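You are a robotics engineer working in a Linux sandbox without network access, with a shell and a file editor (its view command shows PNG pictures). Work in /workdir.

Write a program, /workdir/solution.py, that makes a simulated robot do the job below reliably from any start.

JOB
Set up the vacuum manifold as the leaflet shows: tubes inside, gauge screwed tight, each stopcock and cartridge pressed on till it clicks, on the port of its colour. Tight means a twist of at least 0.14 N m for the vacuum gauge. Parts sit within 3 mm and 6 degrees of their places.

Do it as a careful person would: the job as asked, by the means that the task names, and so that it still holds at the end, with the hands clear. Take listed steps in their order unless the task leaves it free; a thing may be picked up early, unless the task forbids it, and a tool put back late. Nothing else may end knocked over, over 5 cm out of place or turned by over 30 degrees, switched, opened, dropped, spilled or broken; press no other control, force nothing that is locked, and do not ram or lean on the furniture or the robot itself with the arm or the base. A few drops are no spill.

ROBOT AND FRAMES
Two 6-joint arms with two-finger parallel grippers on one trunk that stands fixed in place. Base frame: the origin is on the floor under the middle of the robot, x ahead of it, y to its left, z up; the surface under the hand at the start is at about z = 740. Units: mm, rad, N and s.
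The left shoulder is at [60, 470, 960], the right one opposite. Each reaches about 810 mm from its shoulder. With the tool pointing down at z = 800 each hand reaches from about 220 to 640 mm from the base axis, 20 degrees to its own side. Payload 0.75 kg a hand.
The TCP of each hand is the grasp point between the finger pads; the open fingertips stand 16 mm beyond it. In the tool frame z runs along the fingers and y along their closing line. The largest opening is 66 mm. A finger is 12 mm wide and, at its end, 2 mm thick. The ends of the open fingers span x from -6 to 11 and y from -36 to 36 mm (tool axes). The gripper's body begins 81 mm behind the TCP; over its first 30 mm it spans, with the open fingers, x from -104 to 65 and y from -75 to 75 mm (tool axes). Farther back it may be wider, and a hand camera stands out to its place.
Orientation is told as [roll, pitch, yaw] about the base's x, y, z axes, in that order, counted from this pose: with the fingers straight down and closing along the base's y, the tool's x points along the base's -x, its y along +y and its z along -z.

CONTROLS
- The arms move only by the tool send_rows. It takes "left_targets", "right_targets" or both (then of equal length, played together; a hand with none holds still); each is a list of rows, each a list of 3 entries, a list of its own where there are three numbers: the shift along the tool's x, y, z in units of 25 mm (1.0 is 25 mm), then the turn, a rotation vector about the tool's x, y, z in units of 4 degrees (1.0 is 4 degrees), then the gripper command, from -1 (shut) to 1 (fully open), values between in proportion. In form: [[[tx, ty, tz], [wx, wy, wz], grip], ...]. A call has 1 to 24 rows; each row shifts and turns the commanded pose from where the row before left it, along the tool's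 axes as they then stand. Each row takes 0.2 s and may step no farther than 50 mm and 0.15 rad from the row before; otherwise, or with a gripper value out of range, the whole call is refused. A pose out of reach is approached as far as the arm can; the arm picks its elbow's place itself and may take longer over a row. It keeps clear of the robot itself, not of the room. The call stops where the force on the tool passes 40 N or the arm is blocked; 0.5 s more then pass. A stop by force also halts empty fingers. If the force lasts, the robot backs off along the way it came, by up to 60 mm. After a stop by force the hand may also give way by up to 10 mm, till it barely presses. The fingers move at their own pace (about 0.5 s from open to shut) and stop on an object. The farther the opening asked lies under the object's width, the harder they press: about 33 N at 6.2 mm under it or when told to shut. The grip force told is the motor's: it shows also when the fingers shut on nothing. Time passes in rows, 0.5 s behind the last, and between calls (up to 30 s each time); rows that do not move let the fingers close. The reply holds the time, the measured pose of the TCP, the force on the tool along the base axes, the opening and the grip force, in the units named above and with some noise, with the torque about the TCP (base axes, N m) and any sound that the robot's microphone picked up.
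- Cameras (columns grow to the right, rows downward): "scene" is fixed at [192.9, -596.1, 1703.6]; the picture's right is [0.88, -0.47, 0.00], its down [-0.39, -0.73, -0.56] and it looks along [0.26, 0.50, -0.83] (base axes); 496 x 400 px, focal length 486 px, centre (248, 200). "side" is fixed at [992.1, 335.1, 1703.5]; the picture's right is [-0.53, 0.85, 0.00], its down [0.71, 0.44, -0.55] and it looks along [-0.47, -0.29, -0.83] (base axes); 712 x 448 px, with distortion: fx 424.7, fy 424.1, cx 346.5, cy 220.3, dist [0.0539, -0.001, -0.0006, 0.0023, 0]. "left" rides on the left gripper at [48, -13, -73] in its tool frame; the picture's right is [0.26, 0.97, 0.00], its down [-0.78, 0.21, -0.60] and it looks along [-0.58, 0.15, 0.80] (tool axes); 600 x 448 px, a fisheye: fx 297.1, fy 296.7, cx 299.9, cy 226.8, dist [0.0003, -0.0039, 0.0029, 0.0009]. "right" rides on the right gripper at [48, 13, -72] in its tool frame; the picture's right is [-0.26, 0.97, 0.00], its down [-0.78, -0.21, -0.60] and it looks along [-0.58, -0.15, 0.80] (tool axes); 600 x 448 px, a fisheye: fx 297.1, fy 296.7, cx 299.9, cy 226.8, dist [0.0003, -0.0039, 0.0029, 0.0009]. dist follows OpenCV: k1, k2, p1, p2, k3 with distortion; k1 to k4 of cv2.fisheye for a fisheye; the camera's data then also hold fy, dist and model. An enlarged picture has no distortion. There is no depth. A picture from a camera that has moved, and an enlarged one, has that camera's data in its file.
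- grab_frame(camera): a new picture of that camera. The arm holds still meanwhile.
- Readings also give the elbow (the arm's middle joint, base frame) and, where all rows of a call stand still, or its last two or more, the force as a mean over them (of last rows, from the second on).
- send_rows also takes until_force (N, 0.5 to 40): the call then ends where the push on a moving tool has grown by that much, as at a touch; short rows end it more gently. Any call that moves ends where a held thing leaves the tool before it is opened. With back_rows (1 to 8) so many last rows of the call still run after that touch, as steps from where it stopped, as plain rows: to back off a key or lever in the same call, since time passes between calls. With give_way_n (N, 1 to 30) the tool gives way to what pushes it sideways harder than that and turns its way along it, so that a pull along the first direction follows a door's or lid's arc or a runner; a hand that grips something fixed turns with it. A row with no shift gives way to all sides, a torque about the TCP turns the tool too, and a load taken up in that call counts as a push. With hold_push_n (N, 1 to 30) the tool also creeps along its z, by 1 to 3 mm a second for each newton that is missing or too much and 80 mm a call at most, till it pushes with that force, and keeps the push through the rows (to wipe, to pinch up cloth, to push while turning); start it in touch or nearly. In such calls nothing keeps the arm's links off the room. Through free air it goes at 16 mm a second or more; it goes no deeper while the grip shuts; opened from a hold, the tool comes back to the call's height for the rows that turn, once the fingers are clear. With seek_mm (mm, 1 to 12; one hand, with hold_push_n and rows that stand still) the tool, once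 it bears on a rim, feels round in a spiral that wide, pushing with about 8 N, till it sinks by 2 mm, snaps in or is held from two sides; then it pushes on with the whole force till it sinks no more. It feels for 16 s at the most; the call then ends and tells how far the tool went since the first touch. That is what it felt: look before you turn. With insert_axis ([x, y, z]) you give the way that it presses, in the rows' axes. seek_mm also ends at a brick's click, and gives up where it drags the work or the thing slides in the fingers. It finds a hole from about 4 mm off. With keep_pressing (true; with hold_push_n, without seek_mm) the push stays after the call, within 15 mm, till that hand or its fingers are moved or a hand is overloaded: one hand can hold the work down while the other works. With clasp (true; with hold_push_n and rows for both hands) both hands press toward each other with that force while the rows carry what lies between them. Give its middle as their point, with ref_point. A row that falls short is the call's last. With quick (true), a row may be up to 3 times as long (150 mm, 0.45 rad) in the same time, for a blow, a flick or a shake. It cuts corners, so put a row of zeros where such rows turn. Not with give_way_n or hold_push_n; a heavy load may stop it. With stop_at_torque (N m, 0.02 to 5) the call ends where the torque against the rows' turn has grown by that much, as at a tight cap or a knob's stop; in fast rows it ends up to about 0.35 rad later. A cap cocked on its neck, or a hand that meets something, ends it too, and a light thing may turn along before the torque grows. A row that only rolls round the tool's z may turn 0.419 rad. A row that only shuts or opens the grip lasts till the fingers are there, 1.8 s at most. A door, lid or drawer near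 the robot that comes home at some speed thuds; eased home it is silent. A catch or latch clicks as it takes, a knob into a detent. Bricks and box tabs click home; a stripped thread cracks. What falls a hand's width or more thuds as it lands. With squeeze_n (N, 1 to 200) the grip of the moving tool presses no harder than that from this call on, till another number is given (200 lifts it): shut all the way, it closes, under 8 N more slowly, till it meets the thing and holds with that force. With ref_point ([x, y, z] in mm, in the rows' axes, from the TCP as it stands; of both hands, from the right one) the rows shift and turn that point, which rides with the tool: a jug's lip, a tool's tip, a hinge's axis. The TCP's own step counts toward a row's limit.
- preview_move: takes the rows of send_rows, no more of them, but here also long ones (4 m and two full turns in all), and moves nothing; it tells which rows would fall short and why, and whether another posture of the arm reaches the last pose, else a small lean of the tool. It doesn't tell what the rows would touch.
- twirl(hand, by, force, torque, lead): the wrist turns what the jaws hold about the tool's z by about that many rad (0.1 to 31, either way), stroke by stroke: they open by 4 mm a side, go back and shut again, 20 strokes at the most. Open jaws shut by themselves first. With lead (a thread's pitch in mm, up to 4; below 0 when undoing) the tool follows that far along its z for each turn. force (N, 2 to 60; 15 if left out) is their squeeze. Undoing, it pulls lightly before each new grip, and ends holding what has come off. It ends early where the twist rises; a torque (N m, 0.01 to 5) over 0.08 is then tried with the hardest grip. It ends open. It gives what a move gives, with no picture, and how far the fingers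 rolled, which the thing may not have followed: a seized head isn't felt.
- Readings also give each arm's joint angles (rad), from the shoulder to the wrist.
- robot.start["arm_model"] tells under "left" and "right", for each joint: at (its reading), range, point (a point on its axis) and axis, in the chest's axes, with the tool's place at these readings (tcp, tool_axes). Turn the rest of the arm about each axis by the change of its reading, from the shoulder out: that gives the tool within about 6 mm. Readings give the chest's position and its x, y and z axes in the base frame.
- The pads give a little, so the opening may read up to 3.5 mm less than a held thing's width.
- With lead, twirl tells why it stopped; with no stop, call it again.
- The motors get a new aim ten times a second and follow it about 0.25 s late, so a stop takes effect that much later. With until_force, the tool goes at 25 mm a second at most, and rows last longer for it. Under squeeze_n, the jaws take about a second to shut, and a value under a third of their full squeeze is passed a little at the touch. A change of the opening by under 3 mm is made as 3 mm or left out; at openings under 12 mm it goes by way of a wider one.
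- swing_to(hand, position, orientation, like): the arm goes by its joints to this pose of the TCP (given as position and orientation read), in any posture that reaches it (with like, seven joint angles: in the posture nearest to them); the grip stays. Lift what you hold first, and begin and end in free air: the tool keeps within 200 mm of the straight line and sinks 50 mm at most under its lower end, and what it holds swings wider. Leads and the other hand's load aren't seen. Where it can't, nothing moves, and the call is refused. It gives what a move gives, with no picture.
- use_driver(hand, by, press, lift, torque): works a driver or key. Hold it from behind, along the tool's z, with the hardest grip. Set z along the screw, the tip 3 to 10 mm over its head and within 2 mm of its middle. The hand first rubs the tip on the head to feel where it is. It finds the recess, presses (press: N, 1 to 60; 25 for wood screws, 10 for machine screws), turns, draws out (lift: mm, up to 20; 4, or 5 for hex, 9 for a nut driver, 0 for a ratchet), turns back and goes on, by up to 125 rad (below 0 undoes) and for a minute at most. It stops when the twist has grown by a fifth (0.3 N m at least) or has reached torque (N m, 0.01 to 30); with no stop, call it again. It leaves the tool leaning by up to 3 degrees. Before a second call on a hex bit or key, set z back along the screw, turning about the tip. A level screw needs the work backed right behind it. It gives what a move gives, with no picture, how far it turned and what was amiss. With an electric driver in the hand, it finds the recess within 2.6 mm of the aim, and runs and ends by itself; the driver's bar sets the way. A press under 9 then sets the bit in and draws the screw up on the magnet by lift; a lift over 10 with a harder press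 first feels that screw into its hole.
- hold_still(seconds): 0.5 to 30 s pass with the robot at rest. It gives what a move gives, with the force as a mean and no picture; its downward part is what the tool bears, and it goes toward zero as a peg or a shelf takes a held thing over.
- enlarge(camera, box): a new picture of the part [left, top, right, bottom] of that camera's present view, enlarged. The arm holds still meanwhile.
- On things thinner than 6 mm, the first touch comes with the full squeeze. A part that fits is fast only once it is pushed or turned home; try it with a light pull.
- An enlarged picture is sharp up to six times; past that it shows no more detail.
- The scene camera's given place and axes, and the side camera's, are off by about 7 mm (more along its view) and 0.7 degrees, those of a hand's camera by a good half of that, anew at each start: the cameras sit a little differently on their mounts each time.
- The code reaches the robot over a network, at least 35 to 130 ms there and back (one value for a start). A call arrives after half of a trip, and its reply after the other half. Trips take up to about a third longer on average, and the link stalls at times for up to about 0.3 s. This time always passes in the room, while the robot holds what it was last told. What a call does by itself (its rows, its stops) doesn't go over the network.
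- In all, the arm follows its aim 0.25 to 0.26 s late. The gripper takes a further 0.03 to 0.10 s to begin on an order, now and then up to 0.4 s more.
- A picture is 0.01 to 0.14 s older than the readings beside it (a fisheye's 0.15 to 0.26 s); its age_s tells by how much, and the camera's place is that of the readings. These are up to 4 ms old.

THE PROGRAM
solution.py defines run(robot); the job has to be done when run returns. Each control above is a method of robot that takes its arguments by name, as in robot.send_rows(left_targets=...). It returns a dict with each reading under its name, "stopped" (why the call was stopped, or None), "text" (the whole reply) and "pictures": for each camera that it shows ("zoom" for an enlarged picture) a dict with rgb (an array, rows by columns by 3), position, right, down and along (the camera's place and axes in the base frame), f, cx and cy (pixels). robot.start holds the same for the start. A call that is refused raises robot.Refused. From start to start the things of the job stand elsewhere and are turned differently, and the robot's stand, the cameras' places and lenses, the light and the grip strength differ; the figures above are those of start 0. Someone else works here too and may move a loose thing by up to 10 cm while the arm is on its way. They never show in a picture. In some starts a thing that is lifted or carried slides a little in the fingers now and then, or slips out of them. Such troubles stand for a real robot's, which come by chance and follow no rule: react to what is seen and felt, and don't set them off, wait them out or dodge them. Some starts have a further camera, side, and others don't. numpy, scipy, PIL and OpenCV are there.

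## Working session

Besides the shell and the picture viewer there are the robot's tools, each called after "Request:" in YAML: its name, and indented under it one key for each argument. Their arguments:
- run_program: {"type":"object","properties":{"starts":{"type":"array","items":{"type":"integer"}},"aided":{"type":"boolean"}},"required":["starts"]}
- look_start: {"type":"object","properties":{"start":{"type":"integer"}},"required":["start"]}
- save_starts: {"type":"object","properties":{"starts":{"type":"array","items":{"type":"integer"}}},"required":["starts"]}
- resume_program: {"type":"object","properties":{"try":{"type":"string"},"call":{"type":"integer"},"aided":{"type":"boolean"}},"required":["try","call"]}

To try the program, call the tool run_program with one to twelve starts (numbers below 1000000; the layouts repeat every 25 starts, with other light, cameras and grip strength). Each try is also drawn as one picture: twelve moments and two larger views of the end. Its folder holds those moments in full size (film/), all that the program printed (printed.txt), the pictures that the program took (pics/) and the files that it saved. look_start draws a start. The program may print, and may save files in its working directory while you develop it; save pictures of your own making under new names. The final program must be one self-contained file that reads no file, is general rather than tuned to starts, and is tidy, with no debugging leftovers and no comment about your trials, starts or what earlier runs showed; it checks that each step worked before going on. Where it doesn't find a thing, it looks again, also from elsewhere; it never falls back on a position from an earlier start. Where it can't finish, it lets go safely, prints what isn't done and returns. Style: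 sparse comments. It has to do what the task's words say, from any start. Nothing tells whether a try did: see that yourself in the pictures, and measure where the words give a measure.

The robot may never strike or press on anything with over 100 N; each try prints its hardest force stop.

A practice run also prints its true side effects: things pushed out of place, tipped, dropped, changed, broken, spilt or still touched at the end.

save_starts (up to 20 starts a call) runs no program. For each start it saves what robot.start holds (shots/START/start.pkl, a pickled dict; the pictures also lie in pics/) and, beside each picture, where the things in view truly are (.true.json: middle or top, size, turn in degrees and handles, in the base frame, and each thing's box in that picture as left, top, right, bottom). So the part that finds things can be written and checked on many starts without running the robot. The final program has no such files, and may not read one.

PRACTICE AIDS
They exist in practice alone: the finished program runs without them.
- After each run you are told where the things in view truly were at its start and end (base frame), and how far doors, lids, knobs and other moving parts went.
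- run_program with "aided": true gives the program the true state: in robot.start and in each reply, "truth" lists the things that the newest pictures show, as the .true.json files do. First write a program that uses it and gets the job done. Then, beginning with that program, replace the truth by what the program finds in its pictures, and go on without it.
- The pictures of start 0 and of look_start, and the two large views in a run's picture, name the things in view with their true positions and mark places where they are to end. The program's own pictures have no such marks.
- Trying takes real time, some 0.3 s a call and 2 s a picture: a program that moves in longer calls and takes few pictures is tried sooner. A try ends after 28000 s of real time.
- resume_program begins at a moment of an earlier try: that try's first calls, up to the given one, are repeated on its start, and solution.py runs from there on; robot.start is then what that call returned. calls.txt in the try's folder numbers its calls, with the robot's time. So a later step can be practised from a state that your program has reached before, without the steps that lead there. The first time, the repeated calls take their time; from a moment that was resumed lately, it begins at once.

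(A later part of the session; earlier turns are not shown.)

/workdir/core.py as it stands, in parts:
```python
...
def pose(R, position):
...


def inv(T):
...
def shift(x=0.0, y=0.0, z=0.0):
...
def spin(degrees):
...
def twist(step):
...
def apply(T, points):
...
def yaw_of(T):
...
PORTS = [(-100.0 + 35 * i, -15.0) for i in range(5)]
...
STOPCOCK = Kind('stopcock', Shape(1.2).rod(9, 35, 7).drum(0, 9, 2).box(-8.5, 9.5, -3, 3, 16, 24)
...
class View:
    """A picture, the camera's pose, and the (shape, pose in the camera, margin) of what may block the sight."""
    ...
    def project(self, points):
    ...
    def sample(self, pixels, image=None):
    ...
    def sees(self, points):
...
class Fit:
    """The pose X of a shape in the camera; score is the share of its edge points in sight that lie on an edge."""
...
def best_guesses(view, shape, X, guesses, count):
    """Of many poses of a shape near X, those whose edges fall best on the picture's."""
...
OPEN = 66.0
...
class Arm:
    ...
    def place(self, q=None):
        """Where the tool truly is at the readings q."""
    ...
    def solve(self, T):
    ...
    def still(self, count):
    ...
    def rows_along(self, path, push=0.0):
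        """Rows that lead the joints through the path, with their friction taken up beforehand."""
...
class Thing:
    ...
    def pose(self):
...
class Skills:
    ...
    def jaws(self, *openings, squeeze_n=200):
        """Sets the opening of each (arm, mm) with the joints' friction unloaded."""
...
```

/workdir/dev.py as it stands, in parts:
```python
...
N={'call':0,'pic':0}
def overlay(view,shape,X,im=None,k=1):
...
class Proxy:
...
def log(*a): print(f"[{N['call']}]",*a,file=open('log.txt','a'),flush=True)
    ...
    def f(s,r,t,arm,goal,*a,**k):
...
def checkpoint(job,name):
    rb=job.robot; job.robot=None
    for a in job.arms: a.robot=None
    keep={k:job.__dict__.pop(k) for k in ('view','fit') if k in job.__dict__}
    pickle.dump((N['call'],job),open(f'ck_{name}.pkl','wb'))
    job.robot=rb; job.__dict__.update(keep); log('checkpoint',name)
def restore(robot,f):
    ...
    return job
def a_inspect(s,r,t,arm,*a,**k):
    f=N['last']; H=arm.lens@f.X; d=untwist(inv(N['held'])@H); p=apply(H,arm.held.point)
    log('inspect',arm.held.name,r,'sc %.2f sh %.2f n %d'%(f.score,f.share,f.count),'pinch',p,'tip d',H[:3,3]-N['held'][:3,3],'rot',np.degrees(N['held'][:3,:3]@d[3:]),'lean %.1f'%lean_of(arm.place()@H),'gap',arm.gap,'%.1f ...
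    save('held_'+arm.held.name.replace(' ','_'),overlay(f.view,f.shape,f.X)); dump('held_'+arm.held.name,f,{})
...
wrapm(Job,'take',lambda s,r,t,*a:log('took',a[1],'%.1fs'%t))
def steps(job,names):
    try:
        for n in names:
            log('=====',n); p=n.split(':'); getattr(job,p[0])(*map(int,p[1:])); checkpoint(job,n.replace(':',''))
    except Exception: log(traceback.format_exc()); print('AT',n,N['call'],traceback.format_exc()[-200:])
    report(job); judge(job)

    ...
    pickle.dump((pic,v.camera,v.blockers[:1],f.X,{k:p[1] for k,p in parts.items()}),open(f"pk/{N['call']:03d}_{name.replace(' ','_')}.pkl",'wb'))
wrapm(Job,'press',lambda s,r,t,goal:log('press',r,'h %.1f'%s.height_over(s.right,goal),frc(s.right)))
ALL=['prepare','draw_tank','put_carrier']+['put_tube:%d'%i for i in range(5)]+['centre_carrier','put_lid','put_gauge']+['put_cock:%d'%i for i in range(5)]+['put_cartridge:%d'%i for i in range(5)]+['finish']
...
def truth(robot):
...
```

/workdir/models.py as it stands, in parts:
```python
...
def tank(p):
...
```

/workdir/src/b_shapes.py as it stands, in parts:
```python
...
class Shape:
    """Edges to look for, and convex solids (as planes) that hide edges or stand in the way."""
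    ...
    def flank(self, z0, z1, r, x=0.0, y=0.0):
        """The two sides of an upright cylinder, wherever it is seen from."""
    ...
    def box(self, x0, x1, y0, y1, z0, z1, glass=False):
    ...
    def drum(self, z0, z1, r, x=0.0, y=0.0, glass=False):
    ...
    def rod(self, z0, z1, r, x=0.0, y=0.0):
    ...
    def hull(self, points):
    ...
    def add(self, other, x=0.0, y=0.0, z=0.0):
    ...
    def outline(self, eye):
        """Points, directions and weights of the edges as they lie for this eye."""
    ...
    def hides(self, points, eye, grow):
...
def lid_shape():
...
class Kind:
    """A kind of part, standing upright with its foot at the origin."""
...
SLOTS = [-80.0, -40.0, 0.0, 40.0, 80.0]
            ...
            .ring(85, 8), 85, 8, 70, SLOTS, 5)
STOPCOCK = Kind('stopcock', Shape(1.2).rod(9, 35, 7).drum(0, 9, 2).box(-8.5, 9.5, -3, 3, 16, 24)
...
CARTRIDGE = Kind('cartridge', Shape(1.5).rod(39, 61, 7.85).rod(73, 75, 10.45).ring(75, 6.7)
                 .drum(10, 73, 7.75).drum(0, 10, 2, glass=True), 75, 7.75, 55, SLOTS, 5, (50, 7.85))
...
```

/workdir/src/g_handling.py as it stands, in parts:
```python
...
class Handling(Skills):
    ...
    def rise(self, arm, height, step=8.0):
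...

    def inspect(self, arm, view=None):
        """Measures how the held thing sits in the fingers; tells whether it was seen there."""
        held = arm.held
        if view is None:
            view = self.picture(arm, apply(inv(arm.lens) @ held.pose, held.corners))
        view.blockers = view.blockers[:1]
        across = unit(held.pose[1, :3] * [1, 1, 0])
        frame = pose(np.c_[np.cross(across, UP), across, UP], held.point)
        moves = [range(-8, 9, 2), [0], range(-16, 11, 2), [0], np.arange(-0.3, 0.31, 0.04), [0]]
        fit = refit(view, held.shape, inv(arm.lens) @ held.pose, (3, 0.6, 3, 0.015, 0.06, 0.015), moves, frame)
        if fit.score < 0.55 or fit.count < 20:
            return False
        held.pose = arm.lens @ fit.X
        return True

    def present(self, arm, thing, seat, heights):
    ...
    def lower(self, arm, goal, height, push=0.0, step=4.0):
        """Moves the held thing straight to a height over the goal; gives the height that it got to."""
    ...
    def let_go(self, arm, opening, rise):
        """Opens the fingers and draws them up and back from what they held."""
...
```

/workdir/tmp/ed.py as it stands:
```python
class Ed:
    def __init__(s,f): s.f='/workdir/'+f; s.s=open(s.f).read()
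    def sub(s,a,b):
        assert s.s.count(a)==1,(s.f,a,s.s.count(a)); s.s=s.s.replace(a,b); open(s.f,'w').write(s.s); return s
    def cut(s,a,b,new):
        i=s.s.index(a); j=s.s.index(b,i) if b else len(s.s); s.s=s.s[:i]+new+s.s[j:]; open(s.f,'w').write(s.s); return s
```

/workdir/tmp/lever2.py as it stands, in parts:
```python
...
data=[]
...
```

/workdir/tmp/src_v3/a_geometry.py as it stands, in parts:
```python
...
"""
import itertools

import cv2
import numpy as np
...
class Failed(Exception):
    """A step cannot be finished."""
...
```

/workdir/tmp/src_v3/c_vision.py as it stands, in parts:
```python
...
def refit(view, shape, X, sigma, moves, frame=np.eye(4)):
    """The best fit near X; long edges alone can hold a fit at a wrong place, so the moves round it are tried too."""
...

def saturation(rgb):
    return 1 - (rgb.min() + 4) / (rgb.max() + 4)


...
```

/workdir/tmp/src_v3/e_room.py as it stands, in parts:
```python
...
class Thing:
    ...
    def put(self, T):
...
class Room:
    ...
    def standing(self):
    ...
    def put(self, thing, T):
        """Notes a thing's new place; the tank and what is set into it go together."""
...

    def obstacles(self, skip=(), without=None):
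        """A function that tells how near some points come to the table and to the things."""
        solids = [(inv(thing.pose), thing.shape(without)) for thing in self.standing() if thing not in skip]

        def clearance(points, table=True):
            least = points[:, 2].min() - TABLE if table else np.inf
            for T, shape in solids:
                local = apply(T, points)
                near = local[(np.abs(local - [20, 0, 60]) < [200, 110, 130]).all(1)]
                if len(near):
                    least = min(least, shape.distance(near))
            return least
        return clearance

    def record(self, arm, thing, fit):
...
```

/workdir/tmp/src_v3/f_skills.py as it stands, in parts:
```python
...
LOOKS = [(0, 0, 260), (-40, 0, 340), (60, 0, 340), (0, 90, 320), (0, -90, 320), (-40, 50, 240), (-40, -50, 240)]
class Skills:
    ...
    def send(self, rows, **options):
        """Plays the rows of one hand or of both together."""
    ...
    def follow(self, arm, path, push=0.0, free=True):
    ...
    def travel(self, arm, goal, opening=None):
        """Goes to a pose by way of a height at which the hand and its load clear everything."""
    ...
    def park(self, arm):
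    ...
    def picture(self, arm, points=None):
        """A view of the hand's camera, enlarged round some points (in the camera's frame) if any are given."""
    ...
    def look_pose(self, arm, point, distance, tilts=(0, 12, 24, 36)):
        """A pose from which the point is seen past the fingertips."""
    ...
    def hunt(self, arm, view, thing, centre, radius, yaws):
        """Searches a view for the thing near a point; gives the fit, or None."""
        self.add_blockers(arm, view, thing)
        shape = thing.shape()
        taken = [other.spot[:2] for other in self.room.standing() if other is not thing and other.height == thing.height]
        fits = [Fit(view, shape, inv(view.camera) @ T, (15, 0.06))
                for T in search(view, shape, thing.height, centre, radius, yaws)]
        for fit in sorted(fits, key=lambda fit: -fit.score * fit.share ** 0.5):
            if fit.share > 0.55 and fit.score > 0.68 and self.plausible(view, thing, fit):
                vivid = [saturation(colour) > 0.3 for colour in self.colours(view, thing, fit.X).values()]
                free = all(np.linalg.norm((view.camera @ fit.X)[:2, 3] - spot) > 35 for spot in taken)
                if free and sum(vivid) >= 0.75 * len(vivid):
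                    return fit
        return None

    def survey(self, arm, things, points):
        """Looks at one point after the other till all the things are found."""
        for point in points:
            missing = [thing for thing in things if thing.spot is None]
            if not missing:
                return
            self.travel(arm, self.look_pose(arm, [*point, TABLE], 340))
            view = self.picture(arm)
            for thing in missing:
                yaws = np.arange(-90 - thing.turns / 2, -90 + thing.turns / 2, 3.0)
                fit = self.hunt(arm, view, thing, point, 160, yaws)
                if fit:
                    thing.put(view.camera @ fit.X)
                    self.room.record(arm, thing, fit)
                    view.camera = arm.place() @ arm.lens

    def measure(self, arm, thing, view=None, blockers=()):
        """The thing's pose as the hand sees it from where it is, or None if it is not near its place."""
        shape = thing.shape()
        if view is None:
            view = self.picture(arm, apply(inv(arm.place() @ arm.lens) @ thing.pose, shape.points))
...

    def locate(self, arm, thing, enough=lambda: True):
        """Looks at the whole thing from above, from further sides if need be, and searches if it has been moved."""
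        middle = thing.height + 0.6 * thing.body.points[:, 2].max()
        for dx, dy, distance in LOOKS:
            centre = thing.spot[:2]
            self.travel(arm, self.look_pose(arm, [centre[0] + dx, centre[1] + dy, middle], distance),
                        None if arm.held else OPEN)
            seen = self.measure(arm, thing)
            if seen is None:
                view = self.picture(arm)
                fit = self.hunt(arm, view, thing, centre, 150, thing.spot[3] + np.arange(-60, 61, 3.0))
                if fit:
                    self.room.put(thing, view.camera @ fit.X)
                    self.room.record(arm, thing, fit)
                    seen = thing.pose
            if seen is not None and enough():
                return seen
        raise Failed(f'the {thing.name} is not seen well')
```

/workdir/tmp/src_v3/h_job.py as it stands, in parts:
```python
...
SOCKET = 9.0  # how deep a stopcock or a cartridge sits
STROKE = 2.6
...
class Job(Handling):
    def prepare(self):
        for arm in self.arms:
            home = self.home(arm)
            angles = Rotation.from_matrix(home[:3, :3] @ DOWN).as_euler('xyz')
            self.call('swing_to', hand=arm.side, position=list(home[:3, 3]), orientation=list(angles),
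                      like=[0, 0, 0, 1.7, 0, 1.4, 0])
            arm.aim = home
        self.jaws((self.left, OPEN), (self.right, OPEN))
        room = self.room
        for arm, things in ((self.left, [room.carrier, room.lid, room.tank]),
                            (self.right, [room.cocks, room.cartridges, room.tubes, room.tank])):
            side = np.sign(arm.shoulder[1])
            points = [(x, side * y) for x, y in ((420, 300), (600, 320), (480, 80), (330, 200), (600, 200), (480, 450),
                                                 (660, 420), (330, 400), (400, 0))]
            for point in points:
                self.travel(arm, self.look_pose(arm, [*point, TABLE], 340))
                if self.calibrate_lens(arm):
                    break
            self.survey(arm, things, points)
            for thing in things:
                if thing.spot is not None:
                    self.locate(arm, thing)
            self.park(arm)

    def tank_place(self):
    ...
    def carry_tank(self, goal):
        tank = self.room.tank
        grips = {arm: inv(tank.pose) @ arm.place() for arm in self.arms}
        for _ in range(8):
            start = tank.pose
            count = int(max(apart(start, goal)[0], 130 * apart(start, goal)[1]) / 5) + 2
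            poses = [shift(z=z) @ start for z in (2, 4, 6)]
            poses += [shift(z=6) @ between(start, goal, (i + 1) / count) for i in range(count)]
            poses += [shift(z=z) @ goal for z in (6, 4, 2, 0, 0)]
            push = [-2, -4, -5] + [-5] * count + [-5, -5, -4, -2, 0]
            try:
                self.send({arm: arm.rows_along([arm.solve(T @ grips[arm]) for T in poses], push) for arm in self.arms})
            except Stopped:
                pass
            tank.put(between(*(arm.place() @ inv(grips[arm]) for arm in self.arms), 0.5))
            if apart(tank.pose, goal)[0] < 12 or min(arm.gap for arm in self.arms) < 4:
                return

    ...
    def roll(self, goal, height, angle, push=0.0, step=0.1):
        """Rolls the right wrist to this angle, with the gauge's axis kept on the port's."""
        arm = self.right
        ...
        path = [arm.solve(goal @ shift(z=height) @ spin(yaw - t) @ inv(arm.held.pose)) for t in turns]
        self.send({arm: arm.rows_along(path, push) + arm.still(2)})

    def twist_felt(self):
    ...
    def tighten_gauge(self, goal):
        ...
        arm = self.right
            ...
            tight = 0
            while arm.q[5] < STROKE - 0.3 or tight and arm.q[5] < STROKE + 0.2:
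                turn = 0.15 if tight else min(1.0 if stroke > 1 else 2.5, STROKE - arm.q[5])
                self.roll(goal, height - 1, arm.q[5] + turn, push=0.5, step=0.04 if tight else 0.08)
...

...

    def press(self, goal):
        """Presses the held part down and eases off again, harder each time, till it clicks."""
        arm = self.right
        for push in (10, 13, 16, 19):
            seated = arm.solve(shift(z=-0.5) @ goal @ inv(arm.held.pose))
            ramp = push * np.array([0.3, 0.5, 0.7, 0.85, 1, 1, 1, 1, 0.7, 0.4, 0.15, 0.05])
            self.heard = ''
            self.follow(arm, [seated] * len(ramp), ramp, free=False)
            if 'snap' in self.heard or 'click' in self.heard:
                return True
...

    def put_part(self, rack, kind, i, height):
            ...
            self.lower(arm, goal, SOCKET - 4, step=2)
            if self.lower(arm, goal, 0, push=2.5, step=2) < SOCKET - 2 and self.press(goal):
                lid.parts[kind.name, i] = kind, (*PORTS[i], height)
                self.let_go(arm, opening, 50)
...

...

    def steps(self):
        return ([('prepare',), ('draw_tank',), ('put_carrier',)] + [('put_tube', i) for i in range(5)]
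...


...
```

```bash
cd /workdir && cat > tmp/off2.py <<'EOF'
import sys; sys.path.insert(0,'/workdir')
from dev import *
from PIL import Image
def load(d,n):
    j=json.load(open(f'{d}/pics/{n}_zoom.json')); j['rgb']=np.array(Image.open(f'{d}/pics/{n}_zoom.png').convert('RGB'))
    cam=pose(Rotation.from_matrix(np.c_[j['right'],j['down'],j['along']]).as_matrix(),j['position'])
    return View(j,cam)
d='runs/027_start2'
L=shift(317,21,832)@spin(-80)
ims=[]
for a,b,i in ((370,371,0),(398,399,1),(425,426,2)):
    v=load(d,b); sh=lid_shape(); X=inv(v.camera)@L
    best=max((Fit(v,sh,g,(10,.08)) for g in best_guesses(v,sh,X,[twist([x,y,z,p,q,r])@X for x in(-6,0,6) for y in(-6,0,6) for z in (-6,0,6) for p in np.arange(-.08,.09,.02) for q in np.arange(-.08,.09,.02) for r in(-.05,0,.05)],12)),key=lambda f:f.score)
    w=load(d,a); S=best.X@shift(*PORTS[i],38+14)
    fs=[Fit(w,STOPCOCK.shape,g,(3,3,3,.03,.03,.02),frame=shift(z=25)) for yaw in range(-20,21,4) for g in best_guesses(w,STOPCOCK.shape,S@spin(yaw),[S@shift(x,y,z)@spin(yaw) for x in range(-4,5,2) for y in range(-4,5,2) for z in range(-4,5,2)],1)]
    print('lid %.2f'%best.score,[('%.2f'%f.score,round(yaw_of(inv(best.X)@f.X),1)) for f in sorted(fs,key=lambda f:-f.score)[:6]])
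    ims.append(overlay(w,STOPCOCK.shape,max(fs,key=lambda f:f.score).X))
cv2.imwrite('tmp/a.png',np.hstack([cv2.resize(i,(500,500)) for i in ims]))
EOF
python3 tmp/off2.py
```

```text
lid 0.88 [('0.70', 15.7), ('0.63', -8.5), ('0.62', -15.6), ('0.62', -11.3), ('0.59', -19.9), ('0.59', 8.1)]
lid 0.83 [('0.74', -0.5), ('0.61', 8.0), ('0.56', -3.6), ('0.56', 3.7), ('0.56', -20.2), ('0.56', -7.4)]
lid 0.77 [('0.85', -19.6), ('0.83', 2.9), ('0.83', 0.3), ('0.83', -3.9), ('0.78', -12.6), ('0.75', -16.3)]
```

View /workdir/tmp/a.png

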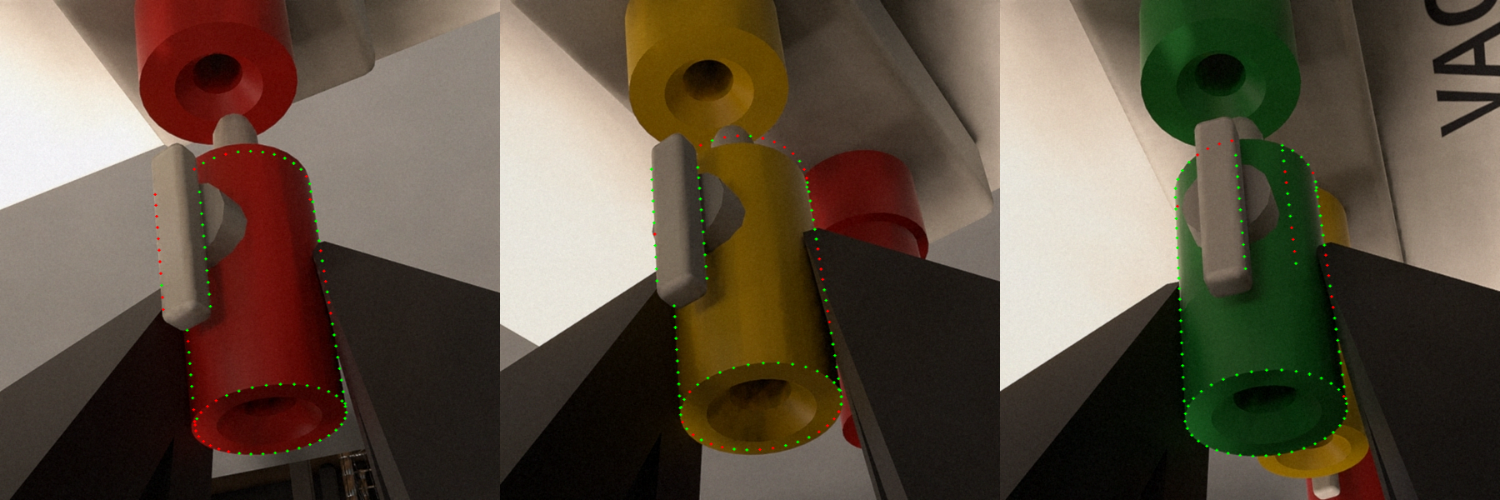

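```bash
cd /workdir && cat > tmp/lever4.py <<'EOF'
import sys; sys.path.insert(0,'/workdir/tmp')
from lever2 import *
def lever(r0=4.4,r1=3.8,x0=8.9,x1=12.2,w=1.6,zc=20,h=9):
    a=np.arange(12)*np.pi/6
    return Shape().box(x0,x1,-w,w,zc-h,zc+h).hull([(x,r*np.cos(t),zc+r*np.sin(t)) for x,r in((5,r0),(x0,r1)) for t in a])
def prep(view,X):
    eye=inv(X)[:3,3]; toward=np.arctan2(eye[1],eye[0])
    a,z=np.meshgrid(toward+np.arcsin(np.linspace(-.9,.9,48)),np.linspace(10,33,30))
    P=np.c_[7*np.cos(a.ravel()),7*np.sin(a.ravel()),z.ravel()]
    P=P[view.sees(apply(X,P))]
    rgb=view.sample(view.project(apply(X,P))[None],view.rgb)[0]+4
    tint=rgb/rgb.sum(1,keepdims=True)-1/3
    body=np.median(tint,axis=0)
    grey=np.clip(1.5-2*tint@body/(body@body),0,1)
    return P,eye,grey
def turn(P,eye,grey,L,turns=np.arange(-40,41,1.0)):
    m=np.array([L.hides(apply(spin(-t),P),apply(spin(-t),eye),0)@(grey-.5) for t in turns])
    m=np.convolve(m,[1,2,3,2,1],'same')/9
    k=m.argmax(); k=min(max(k,1),len(m)-2)
    return turns[k]+(m[k-1]-m[k+1])/(2*(m[k-1]-2*m[k]+m[k+1])-1e-9),m[k]/(np.clip(grey-.5,0,1).sum())
D=[prep(v,X) for f,v,X in data[::3]]
if __name__=='__main__':
  t=time.time(); r=np.array([turn(*d,lever()) for d in D]); print(time.time()-t,r[:,0],r[:,1].round(2)*100)
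  T=np.arange(-8,9,1.0)
  for kw in [{},dict(r0=4.0,r1=3.5),dict(r0=4.8,r1=4.2),dict(r0=4.4,r1=4.4),dict(r0=5.2,r1=4.6),dict(w=1.9),dict(zc=19),dict(zc=21),dict(x1=12.8),dict(x0=9.5),dict(h=8),dict(h=10)]:
    r=np.array([turn(*d,lever(**kw),T) for d in D]); print(kw,'%.2f %.2f agree %.3f'%(r[:,0].mean(),r[:,0].std(),r[:,1].mean()))
EOF
python3 tmp/lever4.py
```

```text
1.0913584232330322 [  0.8   0.3   0.9   1.1   2.8   0.3   0.4  -0.6   0.8   0.4   0.9   1.1   0.7   0.9  10.4   0.3   0.3  -0.1  -0.2  12.6  -1.4  -1.   -1.1  -0.5 -13.1  -0.2   0.9  -1.4  -0.6  -2.3] [79. 72. 80. 80. 77. 79. 77. 79. 79. 78. 76. 74. 77. 78. 77. 73. 71. 75. 75. 74. 75. 73. 74. 74. 73. 73. 70. 82. 73. 72.]
{} 0.30 2.06 agree 0.747
{'r0': 4.0, 'r1': 3.5} 0.09 2.10 agree 0.758
{'r0': 4.8, 'r1': 4.2} 0.63 2.11 agree 0.731
{'r0': 4.4, 'r1': 4.4} 0.39 2.08 agree 0.764
{'r0': 5.2, 'r1': 4.6} 1.15 2.16 agree 0.691
{'w': 1.9} 1.15 2.24 agree 0.745
{'zc': 19} 0.63 2.08 agree 0.837
{'zc': 21} 0.35 2.09 agree 0.621
{'x1': 12.8} 0.16 2.07 agree 0.749
{'x0': 9.5} -0.87 2.23 agree 0.769
{'h': 8} 0.51 2.06 agree 0.753
{'h': 10} 0.42 2.08 agree 0.701
```

```bash
cd /workdir && cat > tmp/lever5.py <<'EOF'
import sys; sys.path.insert(0,'/workdir/tmp')
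from lever4 import *
T=np.arange(-6,7,1.0)
p=dict(r0=4.2,r1=4.2,x0=9.2,x1=12.2,w=1.6,zc=19,h=9)
def f(p): return np.array([turn(*d,lever(**p),T) for d in D])
best=f(p)[:,1].mean()
for step in (.5,.25,.12):
  for _ in range(2):
    for k in p:
        for s in (step,-step):
            q=dict(p); q[k]+=s*(0.4 if k=='w' else 1); v=f(q)[:,1].mean()
            if v>best: best,p=v,q
print(p,best)
r=np.array([turn(*d,lever(**p)) for d in D]); print(r[:,0],r[:,1].round(2)*100)
ims=[]
for i in np.argsort(-np.abs(r[:,0]))[:4]:
    f_,v,X=data[3*i]; print(f_); ims.append(cv2.resize(overlay(v,STOPCOCK.shape,X),(380,380)))
cv2.imwrite('tmp/a.png',np.hstack(ims))
EOF
python3 tmp/lever5.py
```

```text
{'r0': 3.58, 'r1': 4.58, 'x0': 8.939999999999998, 'x1': 12.2, 'w': 1.6480000000000001, 'zc': 18.5, 'h': 9.87} 0.9049003443739636
[  1.6   0.7   1.1   1.3   3.    0.6   0.9  -0.1   0.8   0.6   1.4   1.6   1.4   1.1  11.3   0.7   0.6   0.1   0.6  12.7  -1.2  -1.   -1.2  -0.6 -12.9   0.1   0.9  -0.5  -0.2  -2.2] [94. 94. 95. 93. 95. 94. 94. 94. 93. 94. 93. 93. 94. 93. 94. 94. 93. 95. 95. 94. 90. 91. 91. 90. 92. 94. 93. 95. 92. 92.]
runs/026_start8/pk/425_held_stopcock.pkl
runs/026_start7/pk/398_held_stopcock.pkl
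runs/026_start3/pk/430_held_stopcock.pkl
runs/026_start10/pk/434_held_stopcock.pkl
```

View /workdir/tmp/a.png

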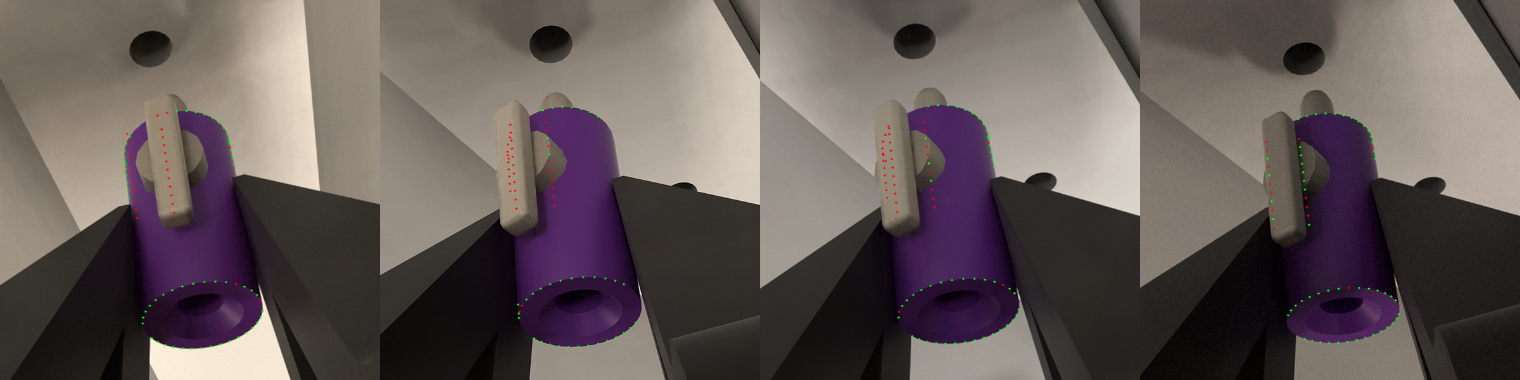

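```bash
cd /workdir && PYTHONPATH=tmp python3 - <<'EOF'
from ed import Ed
Ed('src/b_shapes.py').sub("""STOPCOCK = Kind('stopcock', Shape(1.2).rod(9, 35, 7).drum(0, 9, 2).box(-8.5, 9.5, -3, 3, 16, 24)
                .drum(12, 28.5, 2.05, 10.55).flank(14, 28, 2.05, 10.55), 35, 7, 25, SLOTS, 7, (32, 7))
""","""LEVER = Shape().box(8.9, 12.2, -1.65, 1.65, 8.6, 28.4).hull(
    [(x, 4.2 * np.cos(a), 18.5 + 4.2 * np.sin(a)) for x in (-8, 9) for a in np.arange(12) * np.pi / 6])
STOPCOCK = Kind('stopcock', Shape(1.2).rod(9, 35, 7).drum(0, 9, 2).add(LEVER), 35, 7, 25, SLOTS, 7, (32, 7))
""")
Ed('src/c_vision.py').sub("def saturation(rgb):",'''def lever_turn(view, X):
    """How far a stopcock is turned from the pose X, by where its grey lever hides its body; None if that is unclear."""
    eye = inv(X)[:3, 3]
    angle, z = np.meshgrid(np.arctan2(eye[1], eye[0]) + np.arcsin(np.linspace(-0.9, 0.9, 48)), np.linspace(10, 33, 30))
    points = np.c_[7 * np.cos(angle.ravel()), 7 * np.sin(angle.ravel()), z.ravel()]
    points = points[view.sees(apply(X, points))]
    if len(points) < 300:
        return None
    rgb = view.sample(view.project(apply(X, points))[None], view.rgb)[0] + 4
    tints = rgb / rgb.sum(1, keepdims=True) - 1 / 3
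    body = np.median(tints, axis=0)
    grey = np.clip(1 - 2 * tints @ body / (body @ body + 1e-9), -0.5, 0.5)
    turns = np.arange(-50, 50.1, 0.5)
    merits = [LEVER.hides(apply(spin(-turn), points), apply(spin(-turn), eye), 0) @ grey for turn in turns]
    merits = np.convolve(merits, np.hanning(11) / 5, 'same')
    return turns[merits.argmax()] if merits.max() > max(0.7 * grey.clip(0).sum(), 15) else None


def saturation(rgb):''')
Ed('src/g_handling.py').sub("""        held.pose = arm.lens @ fit.X
        return True
""","""        turn = lever_turn(view, fit.X) if held.shape is STOPCOCK.shape else None
        held.pose = arm.lens @ fit.X @ spin(turn or 0.0)
        return True
""")
Ed('src/e_room.py').sub("""    def obstacles(self""",'''    def forget(self, thing):
        self.sightings = [sighting for sighting in self.sightings if sighting[2] is not thing.spot]
        thing.spot, thing.hues = None, {}

    def vacant(self, thing, T):
        """Whether the thing could stand at T without running through another."""
        middle = apply(T, [(x, 0, 0) for x in (-80, 0, 80)])
        return not any((np.abs(apply(inv(other.pose), middle)[:, :2]) < [100, 30]).all(1).any()
                       for other in self.standing() if other is not thing and other.height == thing.height)

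    def obstacles(self''')
e=Ed('src/f_skills.py')
e.sub("""        taken = [other.spot[:2] for other in self.room.standing() if other is not thing and other.height == thing.height]
""","")
e.sub("""                free = all(np.linalg.norm((view.camera @ fit.X)[:2, 3] - spot) > 35 for spot in taken)
                if free and sum(vivid) >= 0.75 * len(vivid):""","""                if self.room.vacant(thing, view.camera @ fit.X) and sum(vivid) >= 0.75 * len(vivid):""")
e.sub("""                    view.camera = arm.place() @ arm.lens

""","""                    view.camera = arm.place() @ arm.lens
            for thing in missing:
                if thing.spot is not None and self.look_at(arm, thing, *LOOKS[0]) is None:
                    self.room.forget(thing)

""")
e.cut("    def locate(self","",'''    def look_at(self, arm, thing, dx, dy, distance):
        """Looks at the whole thing from above and searches for it if it has been moved; gives its pose, or None."""
        centre, middle = thing.spot[:2], thing.height + 0.6 * thing.body.points[:, 2].max()
        self.travel(arm, self.look_pose(arm, [centre[0] + dx, centre[1] + dy, middle], distance),
                    None if arm.held else OPEN)
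        seen = self.measure(arm, thing)
        if seen is not None:
            return seen
        view = self.picture(arm)
        fit = self.hunt(arm, view, thing, centre, 150, thing.spot[3] + np.arange(-60, 61, 3.0))
        if not fit:
            return None
        self.room.put(thing, view.camera @ fit.X)
        self.room.record(arm, thing, fit)
        return thing.pose

    def locate(self, arm, thing, enough=lambda: True):
        """Looks at the thing from one side after the other till it is seen well enough."""
        for look in LOOKS:
            seen = self.look_at(arm, thing, *look)
            if seen is not None and enough():
                return seen
        raise Failed(f'the {thing.name} is not seen well')


''')
e=Ed('src/h_job.py')
e.sub("""            for thing in things:
                if thing.spot is not None:
                    self.locate(arm, thing)
            self.park(arm)
""","""            if room.tank.spot is not None:
                self.locate(arm, room.tank)
            self.park(arm)
        for thing in room.things:
            if thing.spot is None:
                raise Failed(f'the {thing.name} is not found')
""")
e.sub("""            if self.lower(arm, goal, 0, push=2.5, step=2) < SOCKET - 2 and self.press(goal):
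""","""            if self.lower(arm, goal, 0, push=2.5, step=2) < SOCKET - 2 and self.press(goal, kind):
""")
e.sub("""    def press(self, goal):
        \"\"\"Presses the held part down and eases off again, harder each time, till it clicks.\"\"\"
        arm = self.right
        for push in (10, 13, 16, 19):
""","""    def press(self, goal, kind):
        \"\"\"Presses the held part down and eases off again, harder each time, till it clicks.\"\"\"
        arm = self.right
        for push in (10, 13, 16, 19):
            # A stopcock cannot be turned once it has clicked.
            if kind is STOPCOCK and self.inspect(arm) and abs(yaw_of(inv(goal) @ arm.place() @ arm.held.pose)) > 1.5:
                self.lower(arm, goal, 0.5, push=1, step=2)
""")
e.sub("""            self.follow(arm, [seated] * len(ramp), ramp, free=False)
""","""            with suppress(Stopped):
                self.follow(arm, [seated] * len(ramp), ramp, free=False)
""")
e.sub("""            try:
                self.send({arm: arm.rows_along([arm.solve(T @ grips[arm]) for T in poses], push) for arm in self.arms})
            except Stopped:
                pass
""","""            with suppress(Stopped):
                self.send({arm: arm.rows_along([arm.solve(T @ grips[arm]) for T in poses], push) for arm in self.arms})
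""")
Ed('src/a_geometry.py').sub("import itertools\n","import itertools\nfrom contextlib import suppress\n")
e=Ed('dev.py')
e.sub("lambda s,r,t,goal:log('press'","lambda s,r,t,goal,*a:log('press'")
e.sub("def a_inspect(s,r,t,arm,*a,**k):\n    f=N['last']; H=arm.lens@f.X;","def a_inspect(s,r,t,arm,*a,**k):\n    f=N['last']; H=arm.held.pose if r else arm.lens@f.X;")
e.sub("def steps(job,names):","""_lt=core.lever_turn
def lt2(*a):
    r=_lt(*a); log('lever',r); return r
core.lever_turn=lt2
def steps(job,names):""")
EOF
./build.sh; cat > tmp/devsol.py <<'EOF'
import sys; sys.path.insert(0,'/workdir')
from dev import *
def run(robot):
    N['dump']=1
    steps(Job(Proxy(robot)),ALL)
EOF
cp tmp/devsol.py solution.py
cat > tmp/lever6.py <<'EOF'
import sys; sys.path.insert(0,'/workdir/tmp')
from lever2 import *
out=[]
for f,v,X in data[::2]:
    row=[]
    for off in (0,15,-15):
        g=refit(v,STOPCOCK.shape,X@spin(off),(3,.6,3,.015,.06,.015),[range(-8,9,2),[0],range(-16,11,2),[0],[0],[0]],shift(z=25))
        t=core.lever_turn(v,g.X); row+=[np.nan if t is None else yaw_of(inv(X)@g.X@spin(t)),g.score*100]
    out.append(row)
out=np.array(out); print(out[:,0]); print(out[:,2]-out[:,0]); print(out[:,4]-out[:,0]); print(out[:,1::2].mean(0),out[:,1::2].min(0))
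EOF
python3 tmp/lever6.py; rm -f log.txt; df -h /workdir | tail -1; du -sh runs
```

```text
[  1.5   1.    2.    1.    2.    0.5   3.5  -1.    0.5   0.5   0.5   1.    0.5   0.5   0.5   1.5   2.    2.5   1.5   2.5   2.   11.5  -0.   -0.    0.5   1.   -0.    0.5   1.    2.   -1.   -0.5   0.5
  -1.   -0.5  -0.5 -13.    0.5   1.    1.5   0.5  -0.   -0.   -0.5  -2. ]
[-0.   0.   0.  -0.   0.  -0.   0.  -0.  -0.   0.5  0.5 -0.  -0.   0.   0.  -0.   0.  -0.   0.  -0.5 -0.   0.   0.   0.5 -0.  -0.5  0.  -0.   0.   0.5 -0.  -0.   0.  -0.5 -0.  -0.5 -0.  -0.5  0.
  0.   0.5  0.   0.   0.   0. ]
[-0.   0.   0.  -0.  -0.5  0.   0.  -0.  -0.   0.  -0.   0.   0.5 -0.  -0.5 -0.   0.  -0.   0.   0.   0.5  0.   0.   0.5  0.   0.   0.  -0.   0.   0.5 -0.  -0.   0.   0.   0.   0.   0.  -0.5  0.
  0.   0.5 -0.  -0.   0.   0. ]
[93.4 91.6 79.4] [73.3 83.6 66.7]
/dev/vda        252G  7.5G   74G  10% /
6.1G	runs
```

```bash
cd /workdir && PYTHONPATH=tmp python3 - <<'EOF'
from ed import Ed
e=Ed('src/g_handling.py')
e.sub('''    def inspect(self''','''    def back_off(self, arm):
        """Rises till the hand and what it holds are clear of everything."""
        clearance, points, here = self.room.obstacles(), arm.outline(), arm.place()
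        heights = range(0, 161, 20)
        self.rise(arm, next((h for h in heights if clearance(apply(shift(z=h) @ here, points)) > 15), heights[-1]))

    def inspect(self''')
e=Ed('src/h_job.py')
e.sub("""        self.send({arm: arm.rows_along(path, push) + arm.still(2)})
""","""        with suppress(Stopped):
            self.send({arm: arm.rows_along(path, push) + arm.still(2)})
""")
e.sub("""            while arm.q[5] < STROKE - 0.3 or tight and arm.q[5] < STROKE + 0.2:
""","""            for _ in range(20):
                if arm.q[5] > (STROKE + 0.2 if tight else STROKE - 0.3):
                    break
""")
e.cut("    def steps(self)","",'''    def regain(self):
        """Brings both hands into free air after a mishap."""
        for arm in self.arms:
            if arm.held and (arm.held.fast or arm.gap < 4):
                self.let_go(arm, min(arm.gap + 20, OPEN), 20)
            elif not arm.held and arm.grip == 0:
                self.jaws((arm, min(arm.gap + 20, OPEN)))
        for arm in self.arms:
            self.back_off(arm)

    def attempt(self, step, *arguments):
        for _ in range(2):
            try:
                return step(*arguments)
            except Failed as failure:
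                print('Trying again:', failure)
                with suppress(Stopped):
                    self.regain()
        return step(*arguments)

    def steps(self):
        return ([('prepare',), ('draw_tank',), ('put_carrier',)] + [('put_tube', i) for i in range(5)]
                + [('centre_carrier',), ('put_lid',), ('put_gauge',)] + [('put_cock', i) for i in range(5)]
                + [('put_cartridge', i) for i in range(5)] + [('finish',)])


def run(robot):
    job = Job(robot)
    for name, *arguments in job.steps():
        try:
            job.attempt(getattr(job, name), *arguments)
        except Failed as failure:
            print('Not done:', name, failure)
            return
''')
e=Ed('dev.py')
e.sub("getattr(job,p[0])(*map(int,p[1:])); checkpoint","job.attempt(getattr(job,p[0]),*map(int,p[1:])); checkpoint")
e.sub("def steps(job,names):","""_rg=Job.regain
def rg2(s):
    log('RETRY',repr(sys.exc_info()[1])); checkpoint(s,'retry%d'%N['call'])
    if N.get('aided'): log('TRUTH',[(k,v['centre'],v['tilt']) for k,v in truth(s.robot).items()])
    _rg(s)
Job.regain=rg2
def steps(job,names):
    N['aided']='truth' in job.robot.start""")
e.sub("    job.robot=rb; job.__dict__.update(keep)","    job.robot=rb; job.__dict__.update(keep)")
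EOF
./build.sh; sed -i "s/N\['dump'\]=1/N['dump']=0/" solution.py; cat solution.py; du -sh runs/* | sort -h | tail -3; rm -rf runs/00* runs/01*/pics runs/02[0-5]*/pics
```

```text
import sys; sys.path.insert(0,'/workdir')
from dev import *
def run(robot):
    N['dump']=0
    steps(Job(Proxy(robot)),ALL)
524M	runs/026_start11
529M	runs/026_start9
532M	runs/026_start10
```

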